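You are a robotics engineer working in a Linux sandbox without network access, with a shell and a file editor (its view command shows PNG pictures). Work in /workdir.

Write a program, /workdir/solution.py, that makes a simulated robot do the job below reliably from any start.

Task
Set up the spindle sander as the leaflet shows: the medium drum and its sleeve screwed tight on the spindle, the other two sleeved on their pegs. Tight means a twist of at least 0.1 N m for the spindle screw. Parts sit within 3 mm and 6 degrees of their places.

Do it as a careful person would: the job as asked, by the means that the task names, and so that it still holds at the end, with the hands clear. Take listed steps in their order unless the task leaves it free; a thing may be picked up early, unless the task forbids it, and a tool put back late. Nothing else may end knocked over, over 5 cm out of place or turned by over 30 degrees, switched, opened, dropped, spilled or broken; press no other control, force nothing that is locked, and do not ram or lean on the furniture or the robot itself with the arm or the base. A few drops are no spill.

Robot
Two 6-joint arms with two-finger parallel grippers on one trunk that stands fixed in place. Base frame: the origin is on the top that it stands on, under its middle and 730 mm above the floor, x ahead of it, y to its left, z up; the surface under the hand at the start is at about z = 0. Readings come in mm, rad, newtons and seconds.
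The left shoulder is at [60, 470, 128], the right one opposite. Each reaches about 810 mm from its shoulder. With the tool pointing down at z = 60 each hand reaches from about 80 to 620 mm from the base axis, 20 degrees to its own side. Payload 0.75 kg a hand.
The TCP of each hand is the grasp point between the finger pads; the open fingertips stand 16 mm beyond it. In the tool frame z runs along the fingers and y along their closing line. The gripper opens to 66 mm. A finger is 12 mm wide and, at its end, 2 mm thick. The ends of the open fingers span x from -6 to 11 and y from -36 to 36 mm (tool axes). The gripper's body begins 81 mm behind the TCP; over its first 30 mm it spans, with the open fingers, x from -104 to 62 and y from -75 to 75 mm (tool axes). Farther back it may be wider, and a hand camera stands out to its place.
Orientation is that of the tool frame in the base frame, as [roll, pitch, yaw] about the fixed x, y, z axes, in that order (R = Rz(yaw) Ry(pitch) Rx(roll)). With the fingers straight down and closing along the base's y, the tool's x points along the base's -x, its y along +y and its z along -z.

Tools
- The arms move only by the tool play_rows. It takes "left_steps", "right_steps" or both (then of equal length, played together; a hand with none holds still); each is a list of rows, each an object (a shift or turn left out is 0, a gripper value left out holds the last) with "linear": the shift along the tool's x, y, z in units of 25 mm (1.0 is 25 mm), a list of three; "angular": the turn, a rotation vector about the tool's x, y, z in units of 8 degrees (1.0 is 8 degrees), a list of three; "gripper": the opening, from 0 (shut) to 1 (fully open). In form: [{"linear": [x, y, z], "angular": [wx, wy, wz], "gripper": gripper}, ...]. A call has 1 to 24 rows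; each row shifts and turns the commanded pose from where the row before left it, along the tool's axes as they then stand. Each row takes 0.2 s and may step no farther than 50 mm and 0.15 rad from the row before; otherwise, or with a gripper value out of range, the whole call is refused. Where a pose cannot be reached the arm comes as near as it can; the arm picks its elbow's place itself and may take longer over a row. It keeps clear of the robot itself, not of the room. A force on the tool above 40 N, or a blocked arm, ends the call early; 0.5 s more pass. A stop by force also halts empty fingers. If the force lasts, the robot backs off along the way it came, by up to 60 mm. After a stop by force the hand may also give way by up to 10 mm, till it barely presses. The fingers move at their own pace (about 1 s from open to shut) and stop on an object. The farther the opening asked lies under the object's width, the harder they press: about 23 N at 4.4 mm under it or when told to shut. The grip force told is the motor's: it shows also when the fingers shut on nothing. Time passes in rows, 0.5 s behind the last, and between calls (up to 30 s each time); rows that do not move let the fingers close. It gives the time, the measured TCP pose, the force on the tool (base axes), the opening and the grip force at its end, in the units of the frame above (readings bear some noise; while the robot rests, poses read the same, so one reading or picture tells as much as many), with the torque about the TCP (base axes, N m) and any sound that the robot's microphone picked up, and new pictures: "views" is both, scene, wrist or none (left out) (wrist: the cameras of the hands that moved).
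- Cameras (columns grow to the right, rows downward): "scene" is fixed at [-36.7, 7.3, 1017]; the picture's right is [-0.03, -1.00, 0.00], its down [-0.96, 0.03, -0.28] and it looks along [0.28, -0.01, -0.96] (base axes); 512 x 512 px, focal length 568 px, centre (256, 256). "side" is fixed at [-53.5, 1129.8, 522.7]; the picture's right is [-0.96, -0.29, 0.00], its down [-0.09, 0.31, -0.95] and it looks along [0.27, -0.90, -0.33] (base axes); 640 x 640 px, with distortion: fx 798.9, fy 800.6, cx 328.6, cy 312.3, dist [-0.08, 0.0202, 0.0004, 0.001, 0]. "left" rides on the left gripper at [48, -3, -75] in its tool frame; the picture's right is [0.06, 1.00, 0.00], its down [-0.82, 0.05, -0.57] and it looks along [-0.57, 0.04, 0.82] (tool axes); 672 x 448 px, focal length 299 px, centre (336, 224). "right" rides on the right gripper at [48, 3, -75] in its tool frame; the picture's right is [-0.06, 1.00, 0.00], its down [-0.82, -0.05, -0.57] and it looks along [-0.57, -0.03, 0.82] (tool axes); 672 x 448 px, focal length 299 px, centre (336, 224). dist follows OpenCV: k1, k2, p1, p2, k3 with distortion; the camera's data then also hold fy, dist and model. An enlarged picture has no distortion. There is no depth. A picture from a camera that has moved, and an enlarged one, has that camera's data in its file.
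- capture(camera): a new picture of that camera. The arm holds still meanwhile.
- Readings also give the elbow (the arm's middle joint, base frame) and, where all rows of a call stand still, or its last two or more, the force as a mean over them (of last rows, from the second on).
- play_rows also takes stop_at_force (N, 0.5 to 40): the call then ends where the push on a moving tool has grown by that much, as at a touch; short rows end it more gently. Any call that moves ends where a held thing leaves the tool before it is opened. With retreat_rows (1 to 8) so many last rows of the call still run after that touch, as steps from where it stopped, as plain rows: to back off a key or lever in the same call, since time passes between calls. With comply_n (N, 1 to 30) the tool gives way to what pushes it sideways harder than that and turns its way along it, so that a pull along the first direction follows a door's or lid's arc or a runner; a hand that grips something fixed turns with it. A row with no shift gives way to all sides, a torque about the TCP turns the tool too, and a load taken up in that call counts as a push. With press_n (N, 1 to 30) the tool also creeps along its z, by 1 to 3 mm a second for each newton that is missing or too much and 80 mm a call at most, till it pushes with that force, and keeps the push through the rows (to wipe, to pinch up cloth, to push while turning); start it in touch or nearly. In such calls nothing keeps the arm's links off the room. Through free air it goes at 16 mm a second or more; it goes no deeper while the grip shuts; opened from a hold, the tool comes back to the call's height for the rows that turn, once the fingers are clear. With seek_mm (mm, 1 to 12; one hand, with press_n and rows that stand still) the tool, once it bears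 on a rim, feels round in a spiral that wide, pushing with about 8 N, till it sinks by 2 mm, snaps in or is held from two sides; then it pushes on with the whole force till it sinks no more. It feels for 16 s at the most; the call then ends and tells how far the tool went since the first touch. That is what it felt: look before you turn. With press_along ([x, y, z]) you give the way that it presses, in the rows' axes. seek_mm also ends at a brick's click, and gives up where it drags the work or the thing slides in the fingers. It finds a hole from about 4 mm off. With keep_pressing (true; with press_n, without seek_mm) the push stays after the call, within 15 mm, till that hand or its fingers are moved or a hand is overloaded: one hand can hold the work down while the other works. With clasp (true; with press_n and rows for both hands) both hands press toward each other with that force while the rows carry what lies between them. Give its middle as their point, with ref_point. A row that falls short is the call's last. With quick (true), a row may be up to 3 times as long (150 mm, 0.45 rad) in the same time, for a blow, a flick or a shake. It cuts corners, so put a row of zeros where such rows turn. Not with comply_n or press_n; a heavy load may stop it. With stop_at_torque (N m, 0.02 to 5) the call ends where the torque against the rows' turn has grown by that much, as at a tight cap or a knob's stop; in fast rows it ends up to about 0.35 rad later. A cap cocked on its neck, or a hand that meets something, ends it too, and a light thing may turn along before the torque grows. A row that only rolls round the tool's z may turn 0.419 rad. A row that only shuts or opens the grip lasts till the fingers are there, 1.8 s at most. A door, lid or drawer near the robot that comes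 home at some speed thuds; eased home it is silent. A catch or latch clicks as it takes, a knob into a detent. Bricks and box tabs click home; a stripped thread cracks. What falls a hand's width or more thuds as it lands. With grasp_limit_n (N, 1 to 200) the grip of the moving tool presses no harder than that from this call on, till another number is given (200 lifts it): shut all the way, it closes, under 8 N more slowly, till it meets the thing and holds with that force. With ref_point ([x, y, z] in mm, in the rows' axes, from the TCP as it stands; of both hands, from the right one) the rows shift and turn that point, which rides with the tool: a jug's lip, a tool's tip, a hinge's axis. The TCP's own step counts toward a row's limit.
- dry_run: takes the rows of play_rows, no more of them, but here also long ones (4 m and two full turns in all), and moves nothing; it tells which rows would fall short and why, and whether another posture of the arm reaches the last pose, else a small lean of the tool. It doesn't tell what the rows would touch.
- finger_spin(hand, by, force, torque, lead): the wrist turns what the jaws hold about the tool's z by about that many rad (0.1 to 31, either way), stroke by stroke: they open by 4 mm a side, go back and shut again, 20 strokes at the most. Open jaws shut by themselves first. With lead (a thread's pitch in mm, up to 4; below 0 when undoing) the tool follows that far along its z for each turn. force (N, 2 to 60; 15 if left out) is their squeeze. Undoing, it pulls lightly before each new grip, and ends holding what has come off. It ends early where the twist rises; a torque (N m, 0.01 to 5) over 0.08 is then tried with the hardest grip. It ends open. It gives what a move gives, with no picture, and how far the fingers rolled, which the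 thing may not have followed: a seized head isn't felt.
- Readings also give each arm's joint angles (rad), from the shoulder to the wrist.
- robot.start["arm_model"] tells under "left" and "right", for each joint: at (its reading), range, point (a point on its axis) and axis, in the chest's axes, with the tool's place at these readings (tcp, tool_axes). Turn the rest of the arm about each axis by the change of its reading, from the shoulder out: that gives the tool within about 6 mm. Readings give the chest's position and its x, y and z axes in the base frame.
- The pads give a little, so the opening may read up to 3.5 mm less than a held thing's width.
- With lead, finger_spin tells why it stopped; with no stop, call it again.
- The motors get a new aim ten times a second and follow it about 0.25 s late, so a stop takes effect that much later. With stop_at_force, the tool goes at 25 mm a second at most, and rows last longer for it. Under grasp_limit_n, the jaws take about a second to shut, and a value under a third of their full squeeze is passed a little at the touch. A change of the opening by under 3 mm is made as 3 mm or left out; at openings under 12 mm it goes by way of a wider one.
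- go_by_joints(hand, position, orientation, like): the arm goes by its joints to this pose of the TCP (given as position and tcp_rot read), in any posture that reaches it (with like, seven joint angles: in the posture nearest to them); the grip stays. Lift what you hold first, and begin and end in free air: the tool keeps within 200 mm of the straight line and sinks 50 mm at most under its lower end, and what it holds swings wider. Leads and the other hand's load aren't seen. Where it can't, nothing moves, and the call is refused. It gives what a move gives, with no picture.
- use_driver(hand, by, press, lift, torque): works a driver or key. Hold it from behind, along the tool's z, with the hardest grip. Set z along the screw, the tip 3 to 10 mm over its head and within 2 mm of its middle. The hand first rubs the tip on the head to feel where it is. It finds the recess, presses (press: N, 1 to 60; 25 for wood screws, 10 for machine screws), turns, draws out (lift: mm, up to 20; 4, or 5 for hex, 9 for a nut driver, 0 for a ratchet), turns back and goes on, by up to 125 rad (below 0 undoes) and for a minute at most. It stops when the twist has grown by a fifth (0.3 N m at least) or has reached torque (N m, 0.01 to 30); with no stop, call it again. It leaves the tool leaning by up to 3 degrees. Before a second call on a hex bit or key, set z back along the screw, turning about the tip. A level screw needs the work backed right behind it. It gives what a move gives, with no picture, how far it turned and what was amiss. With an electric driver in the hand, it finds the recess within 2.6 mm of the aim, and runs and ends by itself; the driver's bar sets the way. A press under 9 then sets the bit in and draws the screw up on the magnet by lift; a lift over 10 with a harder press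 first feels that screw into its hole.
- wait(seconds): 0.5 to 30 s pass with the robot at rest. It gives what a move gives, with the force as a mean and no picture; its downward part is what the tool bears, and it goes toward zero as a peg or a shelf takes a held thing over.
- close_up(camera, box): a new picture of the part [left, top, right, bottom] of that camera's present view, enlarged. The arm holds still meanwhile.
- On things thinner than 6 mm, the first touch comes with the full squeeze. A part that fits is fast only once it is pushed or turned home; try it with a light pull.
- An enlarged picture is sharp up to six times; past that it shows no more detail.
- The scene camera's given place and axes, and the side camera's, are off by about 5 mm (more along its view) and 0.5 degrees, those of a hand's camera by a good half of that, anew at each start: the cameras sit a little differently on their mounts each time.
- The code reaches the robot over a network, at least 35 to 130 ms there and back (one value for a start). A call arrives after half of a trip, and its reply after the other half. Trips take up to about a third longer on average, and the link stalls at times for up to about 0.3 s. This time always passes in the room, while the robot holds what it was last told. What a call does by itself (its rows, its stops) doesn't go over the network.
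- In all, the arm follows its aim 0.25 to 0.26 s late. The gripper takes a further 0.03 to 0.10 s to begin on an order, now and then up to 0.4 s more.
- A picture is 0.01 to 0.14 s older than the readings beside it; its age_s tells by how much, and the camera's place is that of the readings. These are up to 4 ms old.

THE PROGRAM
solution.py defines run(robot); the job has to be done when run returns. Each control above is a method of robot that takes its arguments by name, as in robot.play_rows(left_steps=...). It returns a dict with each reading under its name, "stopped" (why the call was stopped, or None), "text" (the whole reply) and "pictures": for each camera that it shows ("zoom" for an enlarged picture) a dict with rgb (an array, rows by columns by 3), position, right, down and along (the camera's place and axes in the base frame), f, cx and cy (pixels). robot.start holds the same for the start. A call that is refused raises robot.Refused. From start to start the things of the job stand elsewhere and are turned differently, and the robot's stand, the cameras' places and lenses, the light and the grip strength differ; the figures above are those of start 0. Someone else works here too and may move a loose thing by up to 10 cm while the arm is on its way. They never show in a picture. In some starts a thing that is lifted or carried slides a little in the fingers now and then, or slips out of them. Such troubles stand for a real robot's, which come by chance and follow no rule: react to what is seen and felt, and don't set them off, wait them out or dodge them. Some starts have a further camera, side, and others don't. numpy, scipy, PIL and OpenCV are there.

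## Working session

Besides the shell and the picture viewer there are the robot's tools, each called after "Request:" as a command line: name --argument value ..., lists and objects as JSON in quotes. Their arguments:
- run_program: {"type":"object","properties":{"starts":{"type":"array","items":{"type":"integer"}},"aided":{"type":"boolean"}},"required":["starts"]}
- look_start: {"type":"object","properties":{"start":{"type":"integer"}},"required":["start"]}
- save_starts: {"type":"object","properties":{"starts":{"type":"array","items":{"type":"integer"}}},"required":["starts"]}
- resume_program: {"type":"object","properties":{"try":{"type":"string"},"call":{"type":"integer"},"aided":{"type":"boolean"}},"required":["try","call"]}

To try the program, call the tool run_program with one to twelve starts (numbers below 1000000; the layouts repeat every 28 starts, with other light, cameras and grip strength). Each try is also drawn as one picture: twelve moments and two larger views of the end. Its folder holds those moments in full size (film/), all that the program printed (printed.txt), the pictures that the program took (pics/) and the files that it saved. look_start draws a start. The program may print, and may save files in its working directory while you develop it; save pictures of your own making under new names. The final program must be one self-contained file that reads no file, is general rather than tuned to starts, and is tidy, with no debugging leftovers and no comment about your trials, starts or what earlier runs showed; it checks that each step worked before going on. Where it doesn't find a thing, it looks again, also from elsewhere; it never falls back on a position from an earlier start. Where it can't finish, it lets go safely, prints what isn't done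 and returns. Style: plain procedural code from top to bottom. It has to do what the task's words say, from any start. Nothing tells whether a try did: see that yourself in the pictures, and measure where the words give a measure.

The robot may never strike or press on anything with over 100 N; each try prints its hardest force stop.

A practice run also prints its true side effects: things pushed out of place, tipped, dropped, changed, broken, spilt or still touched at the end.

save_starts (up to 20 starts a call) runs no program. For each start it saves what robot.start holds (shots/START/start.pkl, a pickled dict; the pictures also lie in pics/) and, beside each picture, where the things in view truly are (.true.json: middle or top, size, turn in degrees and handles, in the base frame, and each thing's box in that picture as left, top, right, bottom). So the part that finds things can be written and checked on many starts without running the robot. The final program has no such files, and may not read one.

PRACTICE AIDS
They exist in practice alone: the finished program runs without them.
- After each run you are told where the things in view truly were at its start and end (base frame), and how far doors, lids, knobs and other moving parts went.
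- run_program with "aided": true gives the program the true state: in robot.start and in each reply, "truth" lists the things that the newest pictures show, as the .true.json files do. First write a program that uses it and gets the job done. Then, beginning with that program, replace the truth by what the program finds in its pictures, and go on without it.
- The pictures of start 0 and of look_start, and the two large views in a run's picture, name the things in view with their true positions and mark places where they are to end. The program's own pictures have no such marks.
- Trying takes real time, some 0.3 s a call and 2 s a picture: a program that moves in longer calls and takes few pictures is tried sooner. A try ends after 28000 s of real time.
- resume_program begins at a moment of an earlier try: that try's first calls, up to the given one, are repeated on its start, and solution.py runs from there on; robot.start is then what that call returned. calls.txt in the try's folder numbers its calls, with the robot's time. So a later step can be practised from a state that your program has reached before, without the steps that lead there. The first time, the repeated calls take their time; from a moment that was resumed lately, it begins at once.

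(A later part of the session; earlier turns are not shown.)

```bash
cd /workdir && ls runs/050_start193 | grep -E "d0(7[2-9]|8[0-4])|d12[3-5]" | grep jpg; python3 m.py 3 450 runs/050_start193/d072_*.jpg runs/050_start193/d073_*.jpg runs/050_start193/d074_*.jpg runs/050_start193/d082_*.jpg runs/050_start193/d091_*.jpg runs/050_start193/d125_*.jpg; cat src/g_survey.py
```

```text
d072_part.jpg
d073_part.jpg
d074_part.jpg
d075_part.jpg
d076_part.jpg
d077_part.jpg
d078_part.jpg
d079_part.jpg
d080_part.jpg
d081_part.jpg
d082_over.jpg
d083_part.jpg
d084_part.jpg
d123_over.jpg
d124_part.jpg
d125_part.jpg


# ---------------------------------------------------------------- mapping the bench with the scene camera

def bench_picture(robot, whole):
    """The work area in one sharp picture, joined from enlarged tiles of the scene camera's view."""
    side, back = len(whole.free), invert(whole.view)
    area = project(whole, carry(back, corners_of(slab(frame(origin=BENCH_MIDDLE), WORK_HALF, 0, 90))))
    low, high = np.clip(area.min(0), 0, side), np.clip(area.max(0), 0, side)
    counts = np.ceil((high - low) / (TILE * whole.f / carry(back, BENCH_MIDDLE)[2]) - 0.2).astype(int)
    step = int(min(np.ceil(((high - low) / counts).max()), side // counts.max()))
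    origin = np.clip(np.round((low + high - step * counts) / 2), 0, side - step * counts).astype(int)
    hull, tiles = cv2.convexHull(area.astype(np.float32)), {}
    for column, row in np.ndindex(*counts):
        corner = origin + step * np.array([column, row])
        if cv2.pointPolygonTest(hull, (corner + step / 2).tolist(), True) > -0.4 * step:
            reply = robot.close_up(camera='scene', box=np.r_[corner, corner + step].tolist())
            tiles[column, row] = reply['pictures']['zoom']
    (column, row), first = next(iter(tiles.items()))
    size = len(first['rgb'])
    rgb, taken = np.zeros((counts[1] * size, counts[0] * size, 3), np.uint8), np.zeros(counts[::-1], bool)
    for (i, j), tile in tiles.items():
        rgb[j * size:(j + 1) * size, i * size:(i + 1) * size], taken[j, i] = tile['rgb'], True
    pic = as_picture(dict(first, rgb=rgb, cx=first['cx'] + column * size, cy=first['cy'] + row * size))
    pic.free &= cv2.erode(np.kron(taken, np.ones((size, size), np.uint8)), np.ones((9, 9), np.uint8)) > 0
    return pic


def from_above(pic, middle, half, grain):
    """A picture as taken from the same place looking straight down: half mm round a point, grain mm a pixel."""
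    eye, axes = pic.view[:3, 3], np.array([[0, -1, 0], [-1, 0, 0], [0, 0, -1.0]])
    size = (2 * np.broadcast_to(half, 2)[::-1] / grain).astype(int)
    f, centre = (eye[2] - middle[2]) / grain, (size - 1) / 2 - ((middle - eye) @ axes)[:2] / grain
    rays = np.dstack([(np.stack(np.meshgrid(*map(np.arange, size)), -1) - centre) / f, np.ones(size[::-1])])
    pixels = np.clip(project(pic, rays @ axes.T @ pic.view[:3, :3]), -9, 9999).astype(np.float32)
    coarser = grain * pic.f / np.linalg.norm(middle - eye)
    image = sample(cv2.GaussianBlur(pic.image, (0, 0), 0.45 * coarser) if coarser > 1.6 else pic.image, pixels)
    free = cv2.remap(pic.free.view(np.uint8), pixels, None, cv2.INTER_NEAREST)
    free = cv2.erode(free, np.ones((5, 5)), borderValue=0) > 0
    return Record(image=image, f=f, centre=centre, view=frame(axes, eye), free=free, held=None, maps=None)


def silhouette(pic, points):
    """Which pixels the hull of these points covers."""
    mask = np.zeros(pic.free.shape, np.uint8)
    pixels = np.clip(project(pic, carry(invert(pic.view), points)), -9999, 9999)
    return cv2.fillConvexPoly(mask, cv2.convexHull(pixels.round().astype(np.int32)), 1) > 0


def within(pic, points):
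    """A picture in which only what lies in front of the hull of these points counts."""
    return Record(**{**vars(pic), 'free': pic.free & silhouette(pic, points), 'maps': None})


def corners_of(solid, margin=0):
    """Points whose hull is a box or cylinder, grown by a margin."""
    pose, half, is_round = solid
    plan = circle_edges([0, 0, 0], 1, 20)[:, :2] if is_round else [(-1, -1), (-1, 1), (1, -1), (1, 1)]
    return carry(pose, np.array([(x, y, z) for x, y in plan for z in (-1, 1)]) * (half + margin))


def tints(pic, grain):
    """Brightness, redness and yellowness of each pixel against its surroundings, as logarithms."""
    logs = np.log(pic.image + 3) @ TINT
    weight = pic.free.astype(np.float32)
    for _ in range(2):
        around = [cv2.blur(cv2.blur(layer, (int(90 / grain),) * 2), (int(90 / grain),) * 2)
                  for layer in (logs * weight[..., None], weight)]
        found = logs - around[0] / (around[1][..., None] + 1e-4)
        weight = pic.free / (1 + np.square(found / np.float32([0.3, 0.1, 0.1])).sum(2) ** 2)
    return found


def peaks(pic, strength, spread, count):
    """Directions from the camera to the clearest blobs of a map that are some pixels wide."""
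    smooth = cv2.GaussianBlur(strength * pic.free, (0, 0), spread)
    smooth -= cv2.blur(smooth, (2 * int(3 * spread) + 1,) * 2)
    tops = (smooth == cv2.dilate(smooth, np.ones((2 * int(spread) + 3,) * 2))) & (smooth > 0.1 * smooth.max())
    pixels = np.argwhere(tops)[np.argsort(-smooth[tops])[:count], ::-1]
    return np.c_[(pixels - pic.centre) / pic.f, np.ones(len(pixels))] @ pic.view[:3, :3].T


def at_level(pic, ray, level):
    return pic.view[:3, 3] + ray * (level - pic.view[2, 3]) / ray[2]


def match(pic, guesses, outline, reach, doubt):
    """The pose in the base frame that fits best, starting from the guesses, and its share of the outline."""
    pose = slide_outline(pic, [invert(pic.view) @ guess for guess in guesses], outline, reach)
    pose, share, _ = fit_outline(pic, pose, outline, doubt)
    return pic.view @ pose, share


def spot_sander(cell, pic):
    """The sander's pose, searched all over a picture, or None."""
    def outline(eye):
        return sander_edges(eye, cell.fitted)

    top, square = from_above(pic, BENCH_MIDDLE + SANDER_LEVEL * UP, WORK_HALF, 4), rectangle_edges(0, [82.5, 82.5], 8)
    found = [(None, 0.55)]
    for x, y in np.ndindex(2, 5):
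        guesses = [invert(top.view) @ frame(about_z(a * DEG), (230 + 200 * x, 200 * y - 400, SANDER_LEVEL))
                   for a in range(0, 90, 5)]
        place = (top.view @ slide_outline(top, guesses, lambda eye: square, 28))[:3, 3]
        guesses = [frame(about_z(a * DEG), place) for a in range(0, 360, 4)]
        found.append(match(from_above(pic, place, 230, 1.6), guesses, outline, 8, [9, 9, 12, 0.04, 0.04, 0.05]))
    pose = max(found, key=lambda choice: choice[1])[0]
    log('sander', np.sort([s for _, s in found])[::-1][:3])  #DBG
    if pose is None:
        return None
    pose = match(from_above(pic, pose[:3, 3], 230, 0.7), [pose], outline, 2, [4, 4, 10, 0.04, 0.04, 0.02])[0]
    return frame(pose[:3, :3], at_level(pic, pose[:3, 3] - pic.view[:3, 3], SANDER_LEVEL))


def spot_board(cell, pic):
    """The poses of the board and of the leaflet behind it. The leaflet's is None if it does not show."""
    top = from_above(pic, BENCH_MIDDLE + BOARD_TOP * UP, np.add(WORK_HALF, 60), 2)
    mask_solids(top, sander_solids(cell))
    guesses = [frame(about_z(a * DEG), BENCH_MIDDLE + BOARD_TOP * UP) for a in np.arange(-12, 12.1, 0.75)]
    board, share = match(top, guesses, board_edges, 80, [9, 9, 9, 0.006, 0.006, 0.02])
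    log('board', round(share, 2))  #DBG
    if share < 0.45:
        return None, None
    middle = at_level(pic, board[:3, 3] - pic.view[:3, 3], BOARD_TOP)
    board = frame(about_z(np.arctan2(board[1, 0], board[0, 0])), middle)
    guesses = [board @ frame(about_z(a * DEG), (LEAFLET_FOOT, y, -BOARD_TOP))
               for a in range(-10, 11) for y in range(-240, 241, 40)]
    leaflet, share = match(top, guesses, leaflet_edges, 16, [9, 9, 4, 0.006, 0.02, 0.02])
    log('leaflet', round(share, 2))  #DBG
    return board, leaflet if share > 0.5 else None


def mask_solids(pic, solids, margin=3):
    for solid in solids:
        corners = corners_of(solid, margin)
        pic.free &= ~silhouette(pic, np.minimum(corners, [np.inf, np.inf, min(pic.view[2, 3] - 20, 280)]))


def floor_under(cell, name, place):
    """The level of what a part would rest on at a place, and the headings in which the board's edge falls off there."""
    local = carry(invert(cell.board), place)[:2]
    if name in STANDS and name != 'screw' and np.linalg.norm(local - STANDS[name][:2]) < 20:
        return BOARD_TOP + STANDS[name][2], []
    outward = [cell.board[:2, axis] * np.sign(local[axis])
               for axis in np.flatnonzero(np.abs(np.abs(local) - BOARD_HALF) < PARTS[name].r)]
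    return BOARD_TOP * (np.abs(local) < BOARD_HALF).all(), [np.arctan2(y, x) for x, y in outward]


def set_on(name, axes, place, floor):
    """A part's pose with these axes and its middle over a place, touching the floor."""
    pose = frame(axes, place - axes[:, 2] * THINGS[name].h / 2)
    return shifted(pose, (floor - foot_level(name, pose)) * UP)


def resting(name, place, floor, heading=0.0, tilt=0.0):
    """The same with its axis tilted toward a heading."""
    return set_on(name, about_z(heading) @ about_y(tilt), place, floor)


def stances(pic, name, ray, floor, slopes=()):
    """The ways in which a part could rest on a line of sight, in groups of like ones, each with how usual it is.

    slopes are the headings toward which it may lean off the board's edge. From steeply above, a standing screw
    looks the same either way up.
    """
    if name == 'screw':
        groups = [(1, [(floor, h, SCREW_TILT) for h in HEADINGS]), (0.7, [(floor, 0, 0)]),
                  (0.7 if angle_between(ray, -UP) > 20 * DEG else 0.35, [(floor, 0, np.pi)])]
    elif PARTS[name].h > 30:
        groups = [(1, [(floor, 0, 0)]), (1, [(floor, h * DEG, np.pi / 2) for h in range(0, 180, 10)]),
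                  (0.7, [(floor, h, tilt * DEG) for h in HEADINGS[::3] for tilt in (6, 13)])]
    else:
        groups = [(1, [(floor, 0, 0)]), *((1, [(0, h, tilt * DEG) for tilt in (20, 30, 40, 50)]) for h in slopes),
                  (0.7, [(floor, h, tilt * DEG) for h in HEADINGS[::2] for tilt in (12, 25, 40, 60)])]
    groups = [(usual, [resting(name, np.zeros(3), *stance) for stance in group]) for usual, group in groups]
    return [(usual, [shifted(pose, at_level(pic, ray, middle_of(name, pose)[2]) * [1, 1, 0]) for pose in group])
            for usual, group in groups]


def likeness_of(colour, tint):
    usual, spread = np.float32(COLOURS[colour])
    return np.exp(-0.5 * np.square((tint - usual) / spread).sum(2))


def body_of(pic, name, pose, margin=0):
    """Which pixels a part covers when it is grown by a margin."""
    part = PARTS[name]
    screw = [(SHANK_RADIUS, 0, SHANK_LENGTH), (part.r, SHANK_LENGTH, part.h)]
    return np.any([silhouette(pic, corners_of(cylinder(pose, *piece), margin))
                   for piece in (screw if name == 'screw' else [(part.r, 0, part.h)])], 0)


def colour_fit(pic, likeness, name, pose):
    """How much of its colour there is on a part's outline, and how much just outside it."""
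    part = PARTS[name]
    inner, whole, outer = (body_of(pic, name, pose, margin) for margin in (0, 1.5, 6))
    inner &= ~np.all([silhouette(pic, corners_of(cylinder(pose, part.bore, z, z))) for z in (0, part.h)], 0)
    return [likeness[area & pic.free].sum() / (area.sum() + 1) for area in (inner, outer & ~whole)]


def slide_body(pic, name, guesses, reach):
    """Slides each guess over a view from above by up to reach pixels.

    Returns the pose at which colour best tells the part's body from its surroundings, and how well from 0 to 1.
    """
    logs, (first, second) = np.log(pic.image + 3), np.triu_indices(4)
    logs = np.dstack([np.ones_like(logs[..., 0]), logs - logs.mean((0, 1))])
    layers = np.moveaxis(logs[..., first] * logs[..., second] * pic.free[..., None], 2, 0).copy()
    best = guesses[0], 0.0
    for pose in guesses:
        body, around = (np.float32(body_of(pic, name, pose, margin)[reach:-reach, reach:-reach]) for margin in (0, 5))
        inside, sums = (np.dstack([cv2.matchTemplate(layer, area, cv2.TM_CCORR) for layer in group]).astype(float)
                        for area, group in ((body, layers[:4]), (around, layers)))
        moments = np.zeros((*inside.shape, 4))
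        moments[..., first, second] = moments[..., second, first] = sums
        weights = np.linalg.solve(moments + np.diag([1, *[COLOUR_NOISE ** 2 * around.sum()] * 3]), inside[..., None])
        explained = (inside * weights[..., 0]).sum(2) - inside[..., 0] ** 2 / (sums[..., 0] + 1)
        share = explained / (body.sum() * (1 - body.sum() / around.sum()) + 1) * sums[..., 0] / around.sum()
        if share.max() > best[1]:
            shift = np.subtract(np.unravel_index(share.argmax(), share.shape), reach)[::-1]
            grain = (pic.view[2, 3] - middle_of(name, pose)[2]) / pic.f
            best = shifted(pose, pic.view[:3, :2] @ shift * grain), share.max()
    return best


def match_stances(pic, name, groups, hiding, by_body):
    """For each group of stances how well it fits and the best pose, told by the part's body or by its outline.

    The hiding solids are left out of the picture.
    """
    part, middle, found = PARTS[name], middle_of(name, groups[0][1][0]), []
    size = (30, 0.8 if by_body else 0.35) if name == 'screw' else (part.h / 2 + part.r + 40, 0.6)
    near = from_above(pic, middle, *size)
    mask_solids(near, hiding)
    for usual, guesses in groups:
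        if by_body:
            pose, share = slide_body(near, name, guesses, 12)
            found.append((usual * (share - 0.2) / 0.6, pose))
            continue
        doubt = UPRIGHT_DOUBT if len(guesses) == 1 else LYING_DOUBT if usual == 1 else LEANING_DOUBT
        pose, share = match(near, guesses, lambda eye: part_edges(name, eye), 36 if part.h > 30 else 24, doubt)
        body = body_of(near, name, pose)
        found.append((usual * share * min(1.5 * (body & near.free).sum() / (body.sum() + 1), 1), pose))
    return found


def upright_guesses(cell, top, name):
    """Poses in which a part may stand on the board, told by the circles of its top in a view from above."""
    part = PARTS[name]
    scale = top.f / max(top.view[2, 3] - BOARD_TOP - part.h, 50)
    edges = np.vstack([circle_edges([0, 0, 0], radius * scale, int(12 + 3 * radius)) for radius in (part.r, part.bore)])
    half = int(part.r * scale) + 2
    kernels = np.zeros((8, 2 * half + 1, 2 * half + 1), np.float32)
    np.add.at(kernels, (ways_of(edges[:, 3:]), *(np.round(edges[:, 1::-1]).astype(int) + half).T), 1)
    support = sum(cv2.filter2D(layer, -1, kernel) for layer, kernel in zip(edge_maps(top), kernels))
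    rays = peaks(top, support[1:-1, 1:-1], 1.5, 3)
    floors = [floor_under(cell, name, at_level(top, ray, BOARD_TOP + part.h))[0] for ray in rays]
    return [resting(name, at_level(top, ray, floor + part.h), floor) for ray, floor in zip(rays, floors)]


def spot_on_bench(cell, pic, names):
    """Poses in which the named parts may lie on the bench or the board, as (score, name, pose)."""
    top = from_above(pic, BENCH_MIDDLE + 30 * UP, np.add(WORK_HALF, 90), 1.2)
    hiding = sander_solids(cell) + fixed_solids(cell)
    hiding.append(cylinder(cell.board @ frame(origin=(*STANDS['screw'][:2], 0)), STAND_RADIUS, 0, STANDS['screw'][2]))
    mask_solids(top, hiding)
    bench = frame(origin=BENCH_MIDDLE + cell.board[:3, 3] * [0, 1, 0])
    top = within(top, corners_of(slab(bench, BENCH_HALF, 0, 0)))
    tint, found = tints(top, 1.2), []
    for name in names:
        likeness = likeness_of(PARTS[name].colour, tint)
        for ray in peaks(top, likeness, 0.6 * PARTS[name].r + 1, 26 if name == 'screw' else 6):
            place = at_level(top, ray, BOARD_TOP + (30 if PARTS[name].h > 30 else 5))
            groups = stances(top, name, ray, *floor_under(cell, name, place))
            for share, pose in match_stances(pic, name, groups, hiding, name == 'screw'):
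                inner, outer = colour_fit(top, likeness, name, pose)
                found.append((share * max(inner - outer, 0) ** 0.5, name, pose))
        for guess in [] if name == 'screw' else upright_guesses(cell, top, name):
            share, pose = match_stances(pic, name, [(1, [guess])], hiding, False)[0]
            found.append((share - 0.45, name, pose))
    DBG.top = top  #DBG
    return found


def spot_on_sander(cell, pic, name):
    """Poses in which a part may have fallen onto the sander's table, plate or posts, as (score, name, pose)."""
    part, pic = PARTS[name], Record(**{**vars(pic), 'view': invert(cell.sander) @ pic.view})
    table, plate, *posts = sander_solids(Record(sander=np.eye(4), fitted=cell.fitted))
    top = from_above(pic, np.array([45.0, 0, 0]), (190, 130), 0.8)
    table_top = corners_of(slab(np.eye(4), np.subtract(TABLE_HALF, 2.5), 0, 0))
    bare, around = within(top, table_top), within(top, np.vstack([corners_of(table, 10), corners_of(plate, 10)]))
    mask_solids(bare, [*posts, cylinder(np.eye(4), HOLE_RADIUS, 0, 0)])
    mask_solids(around, [*posts, table] if part.colour == 'steel' else posts)
    if not bare.free.any():
        return []
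    logs = np.log(top.image + 3) @ TINT
    tint = logs - np.median(logs[bare.free], axis=0) + np.float32(COLOURS['steel'][0])
    tint[..., 0] = np.clip(tint[..., 0] + 0.4, -1, 0.4)
    likeness, found = likeness_of(part.colour, tint), []
    places = [(ray, 0, posts) if (np.abs(at_level(top, ray, 4)[:2]) < np.add(TABLE_HALF, 3)).all() else
              (ray, PLATE_TOP, [*posts, table]) for ray in peaks(around, likeness, part.r, 6)]
    places += [(np.r_[part.seat[:2], part.entry - drop + part.h / 2] - pic.view[:3, 3], part.entry - drop, [])
               for drop in (0, 10, 20) if drop < part.r]
    for ray, floor, hiding in places:
        for share, pose in match_stances(pic, name, stances(top, name, ray, floor), hiding, name == 'screw'):
            inner, outer = colour_fit(top, likeness, name, pose)
            found.append((share * max(inner * (inner - outer), 0) ** 0.5, pose))
            DBG.more[id(pose)] = share, inner, outer  #DBG
    for ray in peaks(bare, edge_maps(bare).max(0)[1:-1, 1:-1], part.r, 5):
        matches = match_stances(within(pic, table_top), name, stances(top, name, ray, 0), posts, False)
        found += [(share - 0.2, pose) for share, pose in matches]
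    DBG.info = [DBG.more.get(id(p), (s, 0, 0)) for s, p in found]; DBG.more.clear()  #DBG
    return [(score, name, cell.sander @ pose) for score, pose in found]


def covers(pic, name, pose, point):
    """Whether a point lies within a part, just beyond its ends or behind it."""
    point, eye = carry(invert(pose), [point, pic.view[:3, 3]])
    return behind_cylinder(point[None], eye, PARTS[name].r, -10, PARTS[name].h + 10)[0]


def spot_parts(cell, pic, names, least=0.18, sought=None):
    """The poses of those of the named parts that a picture shows with at least that score.

    The sought part is looked for on top of the sander as well.
    """
    choices = spot_on_bench(cell, pic, names) + (spot_on_sander(cell, pic, sought) if sought else [])
    choices = [(score * 0.6 ** sum(np.linalg.norm(middle_of(name, pose) - place) < 20 for place in cell.misses[name]),
                name, pose) for score, name, pose in choices]
    DBG.choices = choices  #DBG
    found = {}
    for score, name, pose in sorted(choices, key=lambda choice: -choice[0]):
        taken = any(covers(pic, other, known, middle_of(name, pose)) for other, known in found.items())
        if score > least and name not in found and not taken:
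            found[name] = pose
    return found


def handle_colour(pic, likeness, driver):
    """How much of its colour a picture shows where the driver's handle would be."""
    area = within(pic, corners_of(slab(driver, (DRIVER.r,) * 2, HANDLE_LOW, DRIVER.h))).free
    return likeness[area].sum() / (area.sum() + 1)


def handle_place(cell, pic, ray):
    """Where on a line of sight the driver's handle is if it lies flat on the sander, the board or the bench."""
    for base, half, level in ((cell.sander, TABLE_HALF, SANDER_LEVEL), (cell.board, BOARD_HALF, BOARD_TOP)):
        place = at_level(pic, ray, level + DRIVER.r)
        if (np.abs(carry(invert(base), place)[:2]) < half).all():
            return place
    return at_level(pic, ray, DRIVER.r)


def spot_driver(cell, pic):
    """The pose in which the driver stands in its block or lies on the bench or the sander, or None."""
    top, middle = from_above(pic, BENCH_MIDDLE + 30 * UP, np.add(WORK_HALF, 90), 1.2), DRIVER.grip * UP
    likeness, found = likeness_of('blue', tints(top, 1.2)), [(cell.stand, 1.0)]
    for ray in peaks(top, likeness, 16, 4):
        place = handle_place(cell, top, ray)
        near = from_above(pic, place, 240, 1.0)
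        for dip in (-10, 0, 10):
            guesses = [frame(about_z(heading * DEG) @ about_y((dip - 90) * DEG), place) for heading in range(0, 360, 4)]
            pose, share = match(near, guesses, handle_outline(0, False), 30, [3, 9, 9, 0.05, 0.1, 0.02])
            found.append((pose @ frame(origin=-middle), share))
    scores = [share * handle_colour(top, likeness, pose) for pose, share in found]
    log('driver', np.round([s for _, s in found], 2), np.round(scores, 2))  #DBG
    return found[np.argmax(scores)][0] if max(scores) > 0.08 else None


def loose_names(cell):
    return [name for name in PARTS if name not in cell.fitted and all(arm.held != name for arm in cell.arms)]


def survey(cell, sought=None):
    """Parks the arms and maps the bench anew. Returns whether the sander and the board are known."""
    for arm in cell.arms:
        park(cell, arm)
    pic = bench_picture(cell.robot, cell.camera)
    savepic(pic, 'bench%d.pkl' % DBG.t)  #DBG
    pic.view = shifted(pic.view, cell.scene_shift)
    for arm in cell.arms:
        pic.free &= ~silhouette(pic, carry(tool_now(arm), 1.15 * hand_shape(FULL_OPENING)[:, :3]))
    sander, marks = spot_sander(cell, pic), [[0, 0, 0], [PLATE_END, 0, 0]]
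    if sander is not None and (not cell.mapped or np.abs(carry(sander - cell.sander, marks)[:, :2]).max() > 10):
        log('sander at', sander[:3, 3], sander[:2, 2] / DEG)  #DBG
        cell.sander = sander
        if not cell.mapped:
            board, cell.leaflet = spot_board(cell, pic)
            if board is None:
                return False
            cell.board, cell.stand, cell.driver, cell.mapped = board, stand_on(board), stand_on(board), True
        cell.sander = shifted(sander, -sander_gap(cell.board, sander) * UP)
    if sought == 'driver':
        cell.driver, leaflet, sought = spot_driver(cell, pic), spot_board(cell, pic)[1], None
        cell.leaflet = cell.leaflet if leaflet is None else leaflet
    if cell.mapped:
        cell.parts.update(spot_parts(cell, pic, loose_names(cell), sought=sought))
        if sought: log('  scores', sought, *[np.r_[c[0] * 100, middle_of(sought, c[2]), c[2][2, 2] * 100].round() for c in sorted([c for c in DBG.choices if c[1] == sought], key=lambda c: -c[0])[:3]])  #DBG
        log('survey', DBG.t, *['%s %s' % (n, np.r_[middle_of(n, p), p[2, 2] * 100].round()) for n, p in cell.parts.items()])  #DBG
    return cell.mapped
```

View /workdir/v/m.png

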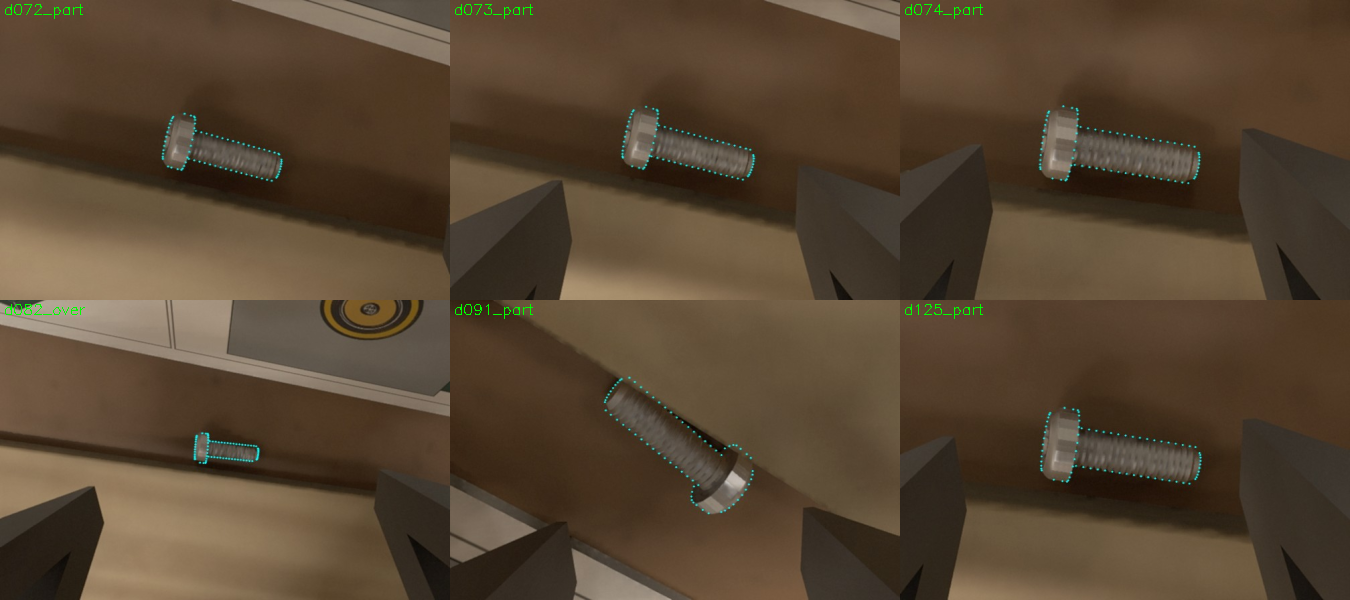

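```bash
cd /workdir && cat dev/lib.py dev/dbg.py 2>/dev/null | head -150; cat src/f_look.py
```

```text
import glob,pickle,sys,json; sys.path.insert(0,"/workdir")
for f in sorted(glob.glob('/workdir/src/*.py'))+['/workdir/dev/dbg.py']: exec(compile(open(f).read(),f,'exec'))
def grid(ims,n,w=None):
    if w: ims=[cv2.resize(i,(w,w*i.shape[0]//i.shape[1]),interpolation=cv2.INTER_AREA) for i in ims]
    H=max(i.shape[0] for i in ims); W=max(i.shape[1] for i in ims)
    ims=[np.pad(i,((0,H-i.shape[0]),(0,W-i.shape[1]),(0,0))) for i in ims]
    ims=ims+[ims[0]*0]*(-len(ims)%n)
    cv2.imwrite('/workdir/v/m.png',np.vstack([np.hstack(ims[i:i+n]) for i in range(0,len(ims),n)])[...,::-1])
TN={'washer':'bottom washer','medium drum':'medium rubber drum','medium sleeve':'medium sanding sleeve','throat ring':'throat ring','clamp disc':'clamp disc','screw':'spindle screw','large drum':'large rubber drum','small drum':'small rubber drum','large sleeve':'large sanding sleeve','small sleeve':'small sanding sleeve'}
def loadpic(f):
    tag,p,poses=pickle.load(open(f,'rb'))
    rgb=cv2.imdecode(p.png,1)
    pic=as_picture(dict(rgb=rgb,right=p.view[:3,0],down=p.view[:3,1],along=p.view[:3,2],position=p.view[:3,3],f=p.f,cx=p.centre[0]+.5,cy=p.centre[1]+.5))
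    pic.bare=pic.free.copy(); pic.free=np.unpackbits(p.free)[:rgb.shape[0]*rgb.shape[1]].reshape(rgb.shape[:2]).astype(bool); pic.held=p.held
    return pic,poses
def sub(f,a,b,c=1):
    s=open(f).read(); assert a in s,(f,a); open(f,'w').write(s.replace(a,b,c))


def overlay(pic, items, scale=1):
    im = cv2.resize(np.clip(255 * (pic.rgb / 255.) ** 0.75, 0, 255).astype(np.uint8), None, fx=scale, fy=scale, interpolation=cv2.INTER_CUBIC)
    for k, (pose, outline, held) in enumerate(items):
        e = visible_edges(pic, pose, outline, held)
        for u in project(pic, carry(pose, e[:, :3])):
            cv2.circle(im, (int(((u[0] + .5) * scale - .5) * 16), int(((u[1] + .5) * scale - .5) * 16)), 14, [(0, 255, 255), (255, 0, 255), (0, 255, 0)][k % 3], -1, cv2.LINE_AA, 4)
    return im


DBG = Record(n=0, verbose=False, keep=True, more={})
import builtins


def log(*a):
    with open('log.txt', 'a') as f: builtins.print(*a, file=f)

np.set_printoptions(precision=2, suppress=True, linewidth=170)


def savepic(pic, f):
    import pickle
    pickle.dump(('bench', Record(f=pic.f, centre=pic.centre, view=pic.view, held=None, png=cv2.imencode('.png', pic.rgb)[1], free=np.packbits(pic.free)), []), open(f, 'wb'))


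def show(tag, pic, items):
    DBG.n += 1
    cv2.imwrite('d%03d_%s.jpg' % (DBG.n, tag.replace(' ', '_')), overlay(pic, items)[..., ::-1], [cv2.IMWRITE_JPEG_QUALITY, 90])
    if items and DBG.keep:
        import pickle
        pickle.dump((tag, Record(f=pic.f, centre=pic.centre, view=pic.view, held=pic.held, png=cv2.imencode('.png', pic.rgb)[1], free=np.packbits(pic.free)), [i[0] for i in items]), open('d%03d.pkl' % DBG.n, 'wb'))
    return DBG.n


# ---------------------------------------------------------------- looking through a hand's camera

def snap(arm, around=None, radius=0):
    """A picture from the hand's camera with the fingers masked, enlarged to a ball if one is given."""
    view = tool_now(arm) @ arm.mount
    size = np.array(arm.camera.free.shape[::-1])
    half = middle = size / 2
    if radius:
        around = carry(invert(view), around)
        half = half * np.clip(radius * arm.camera.f / around[2] / half[1], 1 / 5.5, 1)
        middle = np.clip(project(arm.camera, around), half, size - half)
    corners = np.r_[middle - half, middle + half].round().astype(int).tolist()
    pic = as_picture(arm.robot.close_up(camera=arm.hand, box=corners)['pictures']['zoom'])
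    pic.view, pic.bare = view, pic.free.copy()
    mask_fingers(pic, arm.mount, arm.width)
    return pic


def find_sander(cell, pic, expected, reach):
    """The sander's pose as a picture shows it, searched within reach pixels of the expected one, or None.

    If the outline fits poorly there, it is searched more widely and turned as well.
    """
    def outline(eye):
        return sander_edges(eye, cell.fitted, pic.held[0] if pic.held else '')

    guess, share = invert(pic.view) @ expected, 0
    if reach < 40:
        start = slide_outline(pic, [guess], outline, reach) if reach else guess
        pose, share, count = fit_outline(pic, start, outline, [5, 5, 5, 0.005, 0.005, 0.005])
    if share < 0.8:
        turns = [(0, 0, a * DEG) for a in (-7, -3.5, 0, 3.5, 7)]
        for scale in (1, 0.93, 1.07):
            start = slide_outline(pic, variants(guess, np.zeros(3), [scale], turns), outline, max(reach, 44))
            start = fit_outline(pic, start, outline, [20, 20, 20, 0.08, 0.08, 0.08], (12, 10, 8, 6))[0]
            other = fit_outline(pic, start, outline, [5, 5, 5, 0.02, 0.02, 0.02])
            if share == 0 or other[1] > share + 0.06:
                log('  wide', round(share, 2), round(other[1], 2))  #DBG
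                pose, share, count = other
    log('  sander', show('sander', pic, [(pose, outline, True)] + ([(pic.held[1], lambda e: part_edges(pic.held[0], e), False)] if pic.held else [])), round(share, 2), count, (pic.view @ pose)[:3, 3] - expected[:3, 3], turn_vector((pic.view @ pose)[:3, :3] @ expected[:3, :3].T) / DEG)  #DBG
    return pic.view @ pose if share > 0.58 and count > 30 else None


def fit_mount(arm, pic):
    """How far the camera sits off its nominal mount, in six numbers, from the fingers' outline, or None."""
    bare = Record(**{**vars(pic), 'free': pic.bare, 'maps': None})
    edges, tip = finger_edges(arm.width), frame(origin=FINGER_TIP)
    edges[:, :3] -= FINGER_TIP
    guesses = variants(invert(nominal_mount(arm.hand)) @ tip, np.zeros(3), np.linspace(0.88, 1.12, 9))
    pose, share, _ = max((fit_outline(bare, slide_outline(bare, [guess], lambda eye: edges, 30), lambda eye: edges,
                                      [4, 4, 4, 0.008, 0.008, 0.008]) for guess in guesses), key=lambda found: found[1])
    if share < .85: log('  mount', show('mount', bare, [(pose, lambda eye: edges, True)]), round(share, 2), (tip @ invert(pose))[:3, 3])  #DBG
    step = invert(nominal_mount(arm.hand)) @ tip @ invert(pose)
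    return np.r_[step[:3, 3], turn_vector(step[:3, :3])] if share > 0.75 else None


def camera_over(arm, place, heading, slant, height):
    """The tool's pose at which its camera looks at a place from that height, slanting toward the heading."""
    axes = pointing_down(heading, slant - 35 * DEG)
    eye = place + height * np.array([-np.cos(heading) * np.tan(slant), -np.sin(heading) * np.tan(slant), 1])
    return frame(axes, eye - axes @ arm.mount[:3, 3])


def calibration_poses(cell, arm, count):
    """Tool poses that show the sander from well apart."""
    solids, shape, choices = solids_of(cell, arm), hand_shape(FULL_OPENING), []
    middle = carry(cell.sander, [30, 0, 0])
    for heading in heading_from(arm.hand, middle) + np.arange(-120, 121, 20) * DEG:
        for slant in np.array([12, 25, 38, 50, 58]) * DEG:
            q = joints_of(arm.hand, camera_over(arm, middle, heading, slant, 235))
            if joint_room(q) > 0.05 and clearance(solids, arm.hand, q, shape) > 40:
                choices.append((slant, q))
    steep = max(40 * DEG, min(slant for slant, _ in choices) + 10 * DEG)
    choices = [q for slant, q in choices if slant < steep]
    chosen = [min(choices, key=lambda q: abs(q[5]) + abs(q[3]))]
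    while len(chosen) < count:
        chosen.append(max(choices, key=lambda q: min(np.linalg.norm((q - c) * [2, 2, 2, 2, 2, 1]) for c in chosen)))
    return [tool_of(arm.hand, q) for q in chosen[:1] + sorted(chosen[1:], key=lambda q: q[5])]


def solve_calibration(cell, views, mounts, start):
    """The joint offsets, camera mounts and sander pose that best explain the views taken so far."""
    doubt = np.r_[OFFSET_DOUBT, MOUNT_DOUBT, OFFSET_DOUBT, MOUNT_DOUBT, SANDER_DOUBT]

    def apply(x):
        for arm, part in zip(cell.arms, (x * doubt)[:18].reshape(2, 9)):
            arm.offsets = part[:6]
            arm.mount = frame(turn(part[6:]), FINGER_TIP - turn(part[6:]) @ FINGER_TIP) @ mounts[arm.hand]
        cell.sander = start @ nudge((x * doubt)[18:])

    def residuals(x):
        apply(x)
        errors = [invert(cell.sander) @ tool_of(arm.hand, q + arm.offsets) @ arm.mount @ seen for arm, q, seen in views]
        gap = sander_gap(cell.board, shifted(cell.sander, (start - cell.sander)[:3, 3] * [1, 1, 0]))
        misses = [np.r_[error[:3, 3] / 0.8, turn_vector(error[:3, :3]) / 0.005] for error in errors]
        return np.concatenate([x, [gap / 1.5], *misses])

    found = least_squares(residuals, np.zeros(24), loss='soft_l1', f_scale=2, ftol=1e-4)
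    apply(found.x)
    if len(views) in (5, 10): log('  calib', (found.x * doubt)[:18] / DEG, cell.sander[:3, 3], cell.sander[:2, 2] / DEG, 'worst', np.abs(found.fun[25:]).reshape(-1, 6).max(1))  #DBG


def calibrate(cell):
    """Looks at the sander with each hand. Returns whether both saw it often enough."""
    views, mounts, start = [], {arm.hand: arm.mount for arm in cell.arms}, cell.sander
    for arm in cell.arms[::-1]:
        steps, seen = [], 0
        for goal in calibration_poses(cell, arm, 5):
            travel(cell, arm, goal, FULL_OPENING)
            pic = snap(arm)
            steps += [step for step in [fit_mount(arm, pic)] if step is not None]
            sander = find_sander(cell, pic, cell.sander, 90 if seen < 2 else 44)
            if steps:
                mounts[arm.hand] = nominal_mount(arm.hand) @ nudge(np.median(steps, axis=0))
            if sander is not None:
                seen += 1
                views.append((arm, arm.q, invert(pic.view) @ sander))
                solve_calibration(cell, views, mounts, start)
        park(cell, arm)
        if seen < 2:
            return False
    shift = (cell.sander - start)[:3, 3] * [1, 1, 0]
    cell.scene_shift, cell.board = cell.scene_shift + shift, shifted(cell.board, shift)
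    cell.stand = cell.driver = stand_on(cell.board)
    cell.leaflet = None if cell.leaflet is None else shifted(cell.leaflet, shift)
    cell.parts = {name: shifted(pose, shift) for name, pose in cell.parts.items()}
    return True


def fit_part(pic, name, guess, doubt, reach, width=None, lowest=-1):
    """A part's pose in the camera's frame and the share of its outline that fits, searched within reach mm.

    With a width, the part is the one in the fingers, which squeeze a soft part out of round. Only the outline
    above the level lowest counts.
    """
    part, loose = PARTS[name], width is None
    pivot = UP * (part.h / 2 if loose else part.grip)
    oval = np.array([1, 1 if loose or part.h < 30 else min(1, (width + PAD_GIVE) / 2 / part.r), 1])

    def outline(eye):
        edges = part_edges(name, eye / oval + pivot)
        return edges[edges[:, 2] > lowest] * np.tile(oval, 2) - np.r_[pivot, 0, 0, 0]

    DBG.outline = lambda e: outline(e - pivot) + np.r_[pivot, 0, 0, 0]  #DBG
    pose = guess @ frame(origin=pivot)
    depth = max(pose[2, 3], 40)
    turns = [np.zeros(3)] + [np.eye(3)[axis] * share * doubt[3 + axis] for axis in (0, 1)
                             for share in (-1, -0.5, 0.5, 1) if doubt[3 + axis] > 0.05]
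    scales = 1 + np.linspace(-1, 1, 3) * min(reach, doubt[2], 6) / depth
    pose = slide_outline(pic, variants(pose, np.zeros(3), scales, turns), outline,
                         int(np.clip(reach * pic.f / depth, 4, 70)), loose)
    first = np.clip(1.5 * pic.f / depth, 4, 10)
    pose, share, _ = fit_outline(pic, pose, outline, doubt, (first, 0.7 * first, 0.5 * first, 2, 2), loose)
    for step in (0.03, 0.015):
        for start in variants(pose, np.zeros(3), 1 + np.array([-step, step]) * min(1, doubt[2] / 4)):
            other, other_share, _ = fit_outline(pic, slide_outline(pic, [start], outline, 6, loose), outline, doubt,
                                                (3, 2, 2), loose)
            if other_share > share + 0.02:
                pose, share = other, other_share
    return pose @ frame(origin=-pivot), share


def match_part(pic, name, expected, reach):
    """A loose part's pose near the expected one and the share of its outline that fits there."""
    part, middle, slant, back = PARTS[name], middle_of(name, expected), abs(expected[2, 2]), invert(pic.view)
    tilts = [0.01, 0.01] if slant > UPRIGHT else [0.12, 0.1 if slant > 0.3 else 0.02]
    tries = [fit_part(pic, name, back @ expected, [*[reach / 2 + 2] * 3, *tilts, 0.001], reach)]
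    if name == 'screw' and slant < 0.3:
        guesses = variants(expected, part.h / 2 * UP, turns=[(a * DEG, 0, 0) for a in range(-15, 16, 5)])
        start = slide_body(from_above(pic, middle, reach + 22, 0.5), name, guesses, 2 * reach)[0]
        tries.append(fit_part(pic, name, back @ start, [3, 3, 3, 0.05, 0.02, 0.001], 2))
    if slant > 0.3 and tries[0][1] < 0.72:
        size = 0.12 if part.h > 30 else 0.4
        leans = [(0, 0, 0)] + [about_z(heading) @ [size, 0, 0] for heading in HEADINGS[::3]]
        pose, share = max((fit_part(pic, name, start, [3, 3, 3, 0.4 * size, 0.4 * size, 0.001], 5)
                           for start in variants(tries[0][0], part.h * UP, turns=leans)), key=lambda fit: fit[1])
        tries += [(pose, share)] * int(share > tries[0][1] + 0.12)
    DBG.tries = [t[1] for t in tries]  #DBG
    fits = [(pic.view @ pose, share) for pose, share in tries]
    return max(fits, key=lambda fit: fit[1] - 0.015 * abs(middle_of(name, fit[0])[2] - middle[2]))


def find_part(arm, name, expected, reach, least=0.55):
    """A loose part's pose from a close look at where it is expected, or None."""
    pic = snap(arm, middle_of(name, expected), np.hypot(PARTS[name].r, PARTS[name].h / 2) + reach + 6)
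    pose, share = match_part(pic, name, expected, reach)
    log('  part', name, show('part', pic, [(invert(pic.view) @ pose, lambda e: part_edges(name, e), True)]), round(share, 2), middle_of(name, pose), middle_of(name, pose) - middle_of(name, expected), pose[:3, 2], np.round(DBG.tries, 2))  #DBG
    return pose if share > least else None


def shows_colour(pic, name, top):
    """Whether a fair share of a part's top face, given by its pose in the camera's frame, has the part's colour."""
    part = PARTS[name]
    usual, spread = np.float32(COLOURS[part.colour])
    pixels = project(pic, carry(top, circle_edges([0, 0, 0], (part.r + part.bore) / 2, 40)[:, :3]))
    tint = np.log(sample(pic.image, pixels[None])[0] + 3) @ TINT + COLOURS['steel'][0]
    off_colour = np.linalg.norm(((tint - usual) / (spread + 0.1))[:, 1:], axis=1)
    return part.colour in ('steel', 'black') or np.mean(off_colour < 2) > 0.2


def top_outline(name):
    """A part's upper outline about the middle of its top, less what its post hides."""
    part = PARTS[name]
    post = {'washer': SPINDLE_RADIUS, 'throat ring': PARTS['medium sleeve'].r}.get(name)

    def outline(eye):
        edges = part_edges(name, eye + part.h * UP)
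        edges = edges[edges[:, 2] > (SHANK_LENGTH if name == 'screw' else part.h) - 4]
        if post:
            edges = edges[~behind_cylinder(edges[:, :3], eye + part.h * UP, post + 1, 0, SPINDLE_TOP - HOLE_FLOOR)]
        return edges - np.r_[part.h * UP, 0, 0, 0]

    return outline


def match_on_post(pic, name, seat):
    """The pose on its post at which a part best fits a picture, or None. Its seat is favoured."""
    part, outline, back = PARTS[name], top_outline(name), invert(pic.view)
    tries, height = [], 0
    while height < part.entry - part.seat[2] + 8:
        top = back @ seat @ frame(origin=(part.h + height) * UP)
        depth = max(top[2, 3], 60)
        top = slide_outline(pic, [top], outline, int((2 + 0.05 * height) * pic.f / depth) + 2)
        top, share, _ = fit_outline(pic, top, outline, [1, 1, 2, 0.02, 0.02, 0.001], (4, 3, 2))
        raised = abs((invert(back @ seat) @ top)[2, 3] - part.h) > SEATED
        tries.append((share - 0.1 * raised, share, top))
        height += depth / 40
    _, share, top = max(tries, key=lambda fit: fit[0])
    log('  post', name, show('post', pic, [(top, outline, True)]), round(share, 2), (invert(back @ seat) @ top)[:3, 3] - part.h * UP, np.round([t[1] for t in tries][:5], 2), shows_colour(pic, name, top))  #DBG
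    clear = share > (0.45 if name == 'washer' else 0.55) and shows_colour(pic, name, top)
    return pic.view @ top @ frame(origin=-part.h * UP) if clear else None


def find_on_post(cell, arm, name):
    """A part's pose on its spindle or peg as the hand's camera shows it from above, and its height over its seat."""
    sander = find_sander(cell, snap(arm), cell.sander, 24)
    if sander is None:
        return None, np.inf
    seat = seat_pose(sander, name)
    pose = match_on_post(snap(arm, carry(seat, (PARTS[name].h + 5) * UP), PARTS[name].r + 18), name, seat)
    return pose, np.inf if pose is None else (invert(seat) @ pose)[2, 3]


def measure_grasp(arm):
    """Measures from a close look how the held part sits in the fingers. Returns whether it was seen there."""
    name, part = arm.held, PARTS[arm.held]
    guess, cocked = invert(arm.mount) @ arm.grasp, 0.18 if name == 'screw' else 0.01
    pic = snap(arm, carry(tool_now(arm) @ arm.grasp, 0.6 * part.h * UP), np.hypot(part.r, part.h / 2) + 8)
    pose, share = fit_part(pic, name, guess, [1.5, 0.4, 1.5, cocked, 0.015, 0.001], 3, arm.width)
    if share < 0.8:
        swivels = range(-60, 61, 20) if name == 'screw' and share < 0.7 else [0]
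        starts = variants(guess, part.grip * UP, turns=[(0, angle * DEG, 0) for angle in swivels])
        starts += [guess @ frame(origin=slide * UP) for slide in (-7, -4, -2, 2, 4) if part.h > 30]
        other = max((fit_part(pic, name, start, [5, 0.4, 5, cocked + 0.02, 0.2, 0.001], 14, arm.width)
                     for start in starts), key=lambda found: found[1])
        if other[1] > share + 0.1:
            pose, share = other
    log('  held', name, show('held', pic, [(pose, DBG.outline, False)]), round(share, 2), (invert(guess) @ pose)[:3, 3], turn_vector((invert(guess) @ pose)[:3, :3]) / DEG, 'y', carry(arm.mount @ pose, [0, 0, PARTS[name].grip])[1].round(2))  #DBG
    if share > 0.45:
        arm.grasp = arm.mount @ pose
    return share > 0.45


def grasp_unchanged(arm, pic):
    """Whether a picture shows the held part where it was measured."""
    known = invert(arm.mount) @ arm.grasp
    pose, share = fit_part(pic, arm.held, known, [1, 0.4, 1, 0.01, 0.03, 0.001], 3, arm.width)
    ends = [[0, 0, 0], [0, 0, PARTS[arm.held].h]]
    moved = np.abs(project(pic, carry(pose, ends)) - project(pic, carry(known, ends))).max()
    if not (share > 0.45 and moved < 1.8): log('  changed', round(share, 2), round(moved, 1))  #DBG
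    return share > 0.45 and moved < 1.8


def top_unmoved(arm, pic):
    """Whether a picture shows the held sleeve's top where it was measured. Its drum hides its lower end."""
    known = invert(arm.mount) @ arm.grasp
    pose, share = fit_part(pic, arm.held, known, [1.5, 0.4, 1.5, 0.005, 0.005, 0.001], 3, arm.width, 20)
    log('  top', round(share, 2), (invert(known) @ pose)[:3, 3])  #DBG
    return share > 0.5 and np.linalg.norm((pose - known)[:3, 3]) < 1.8
```

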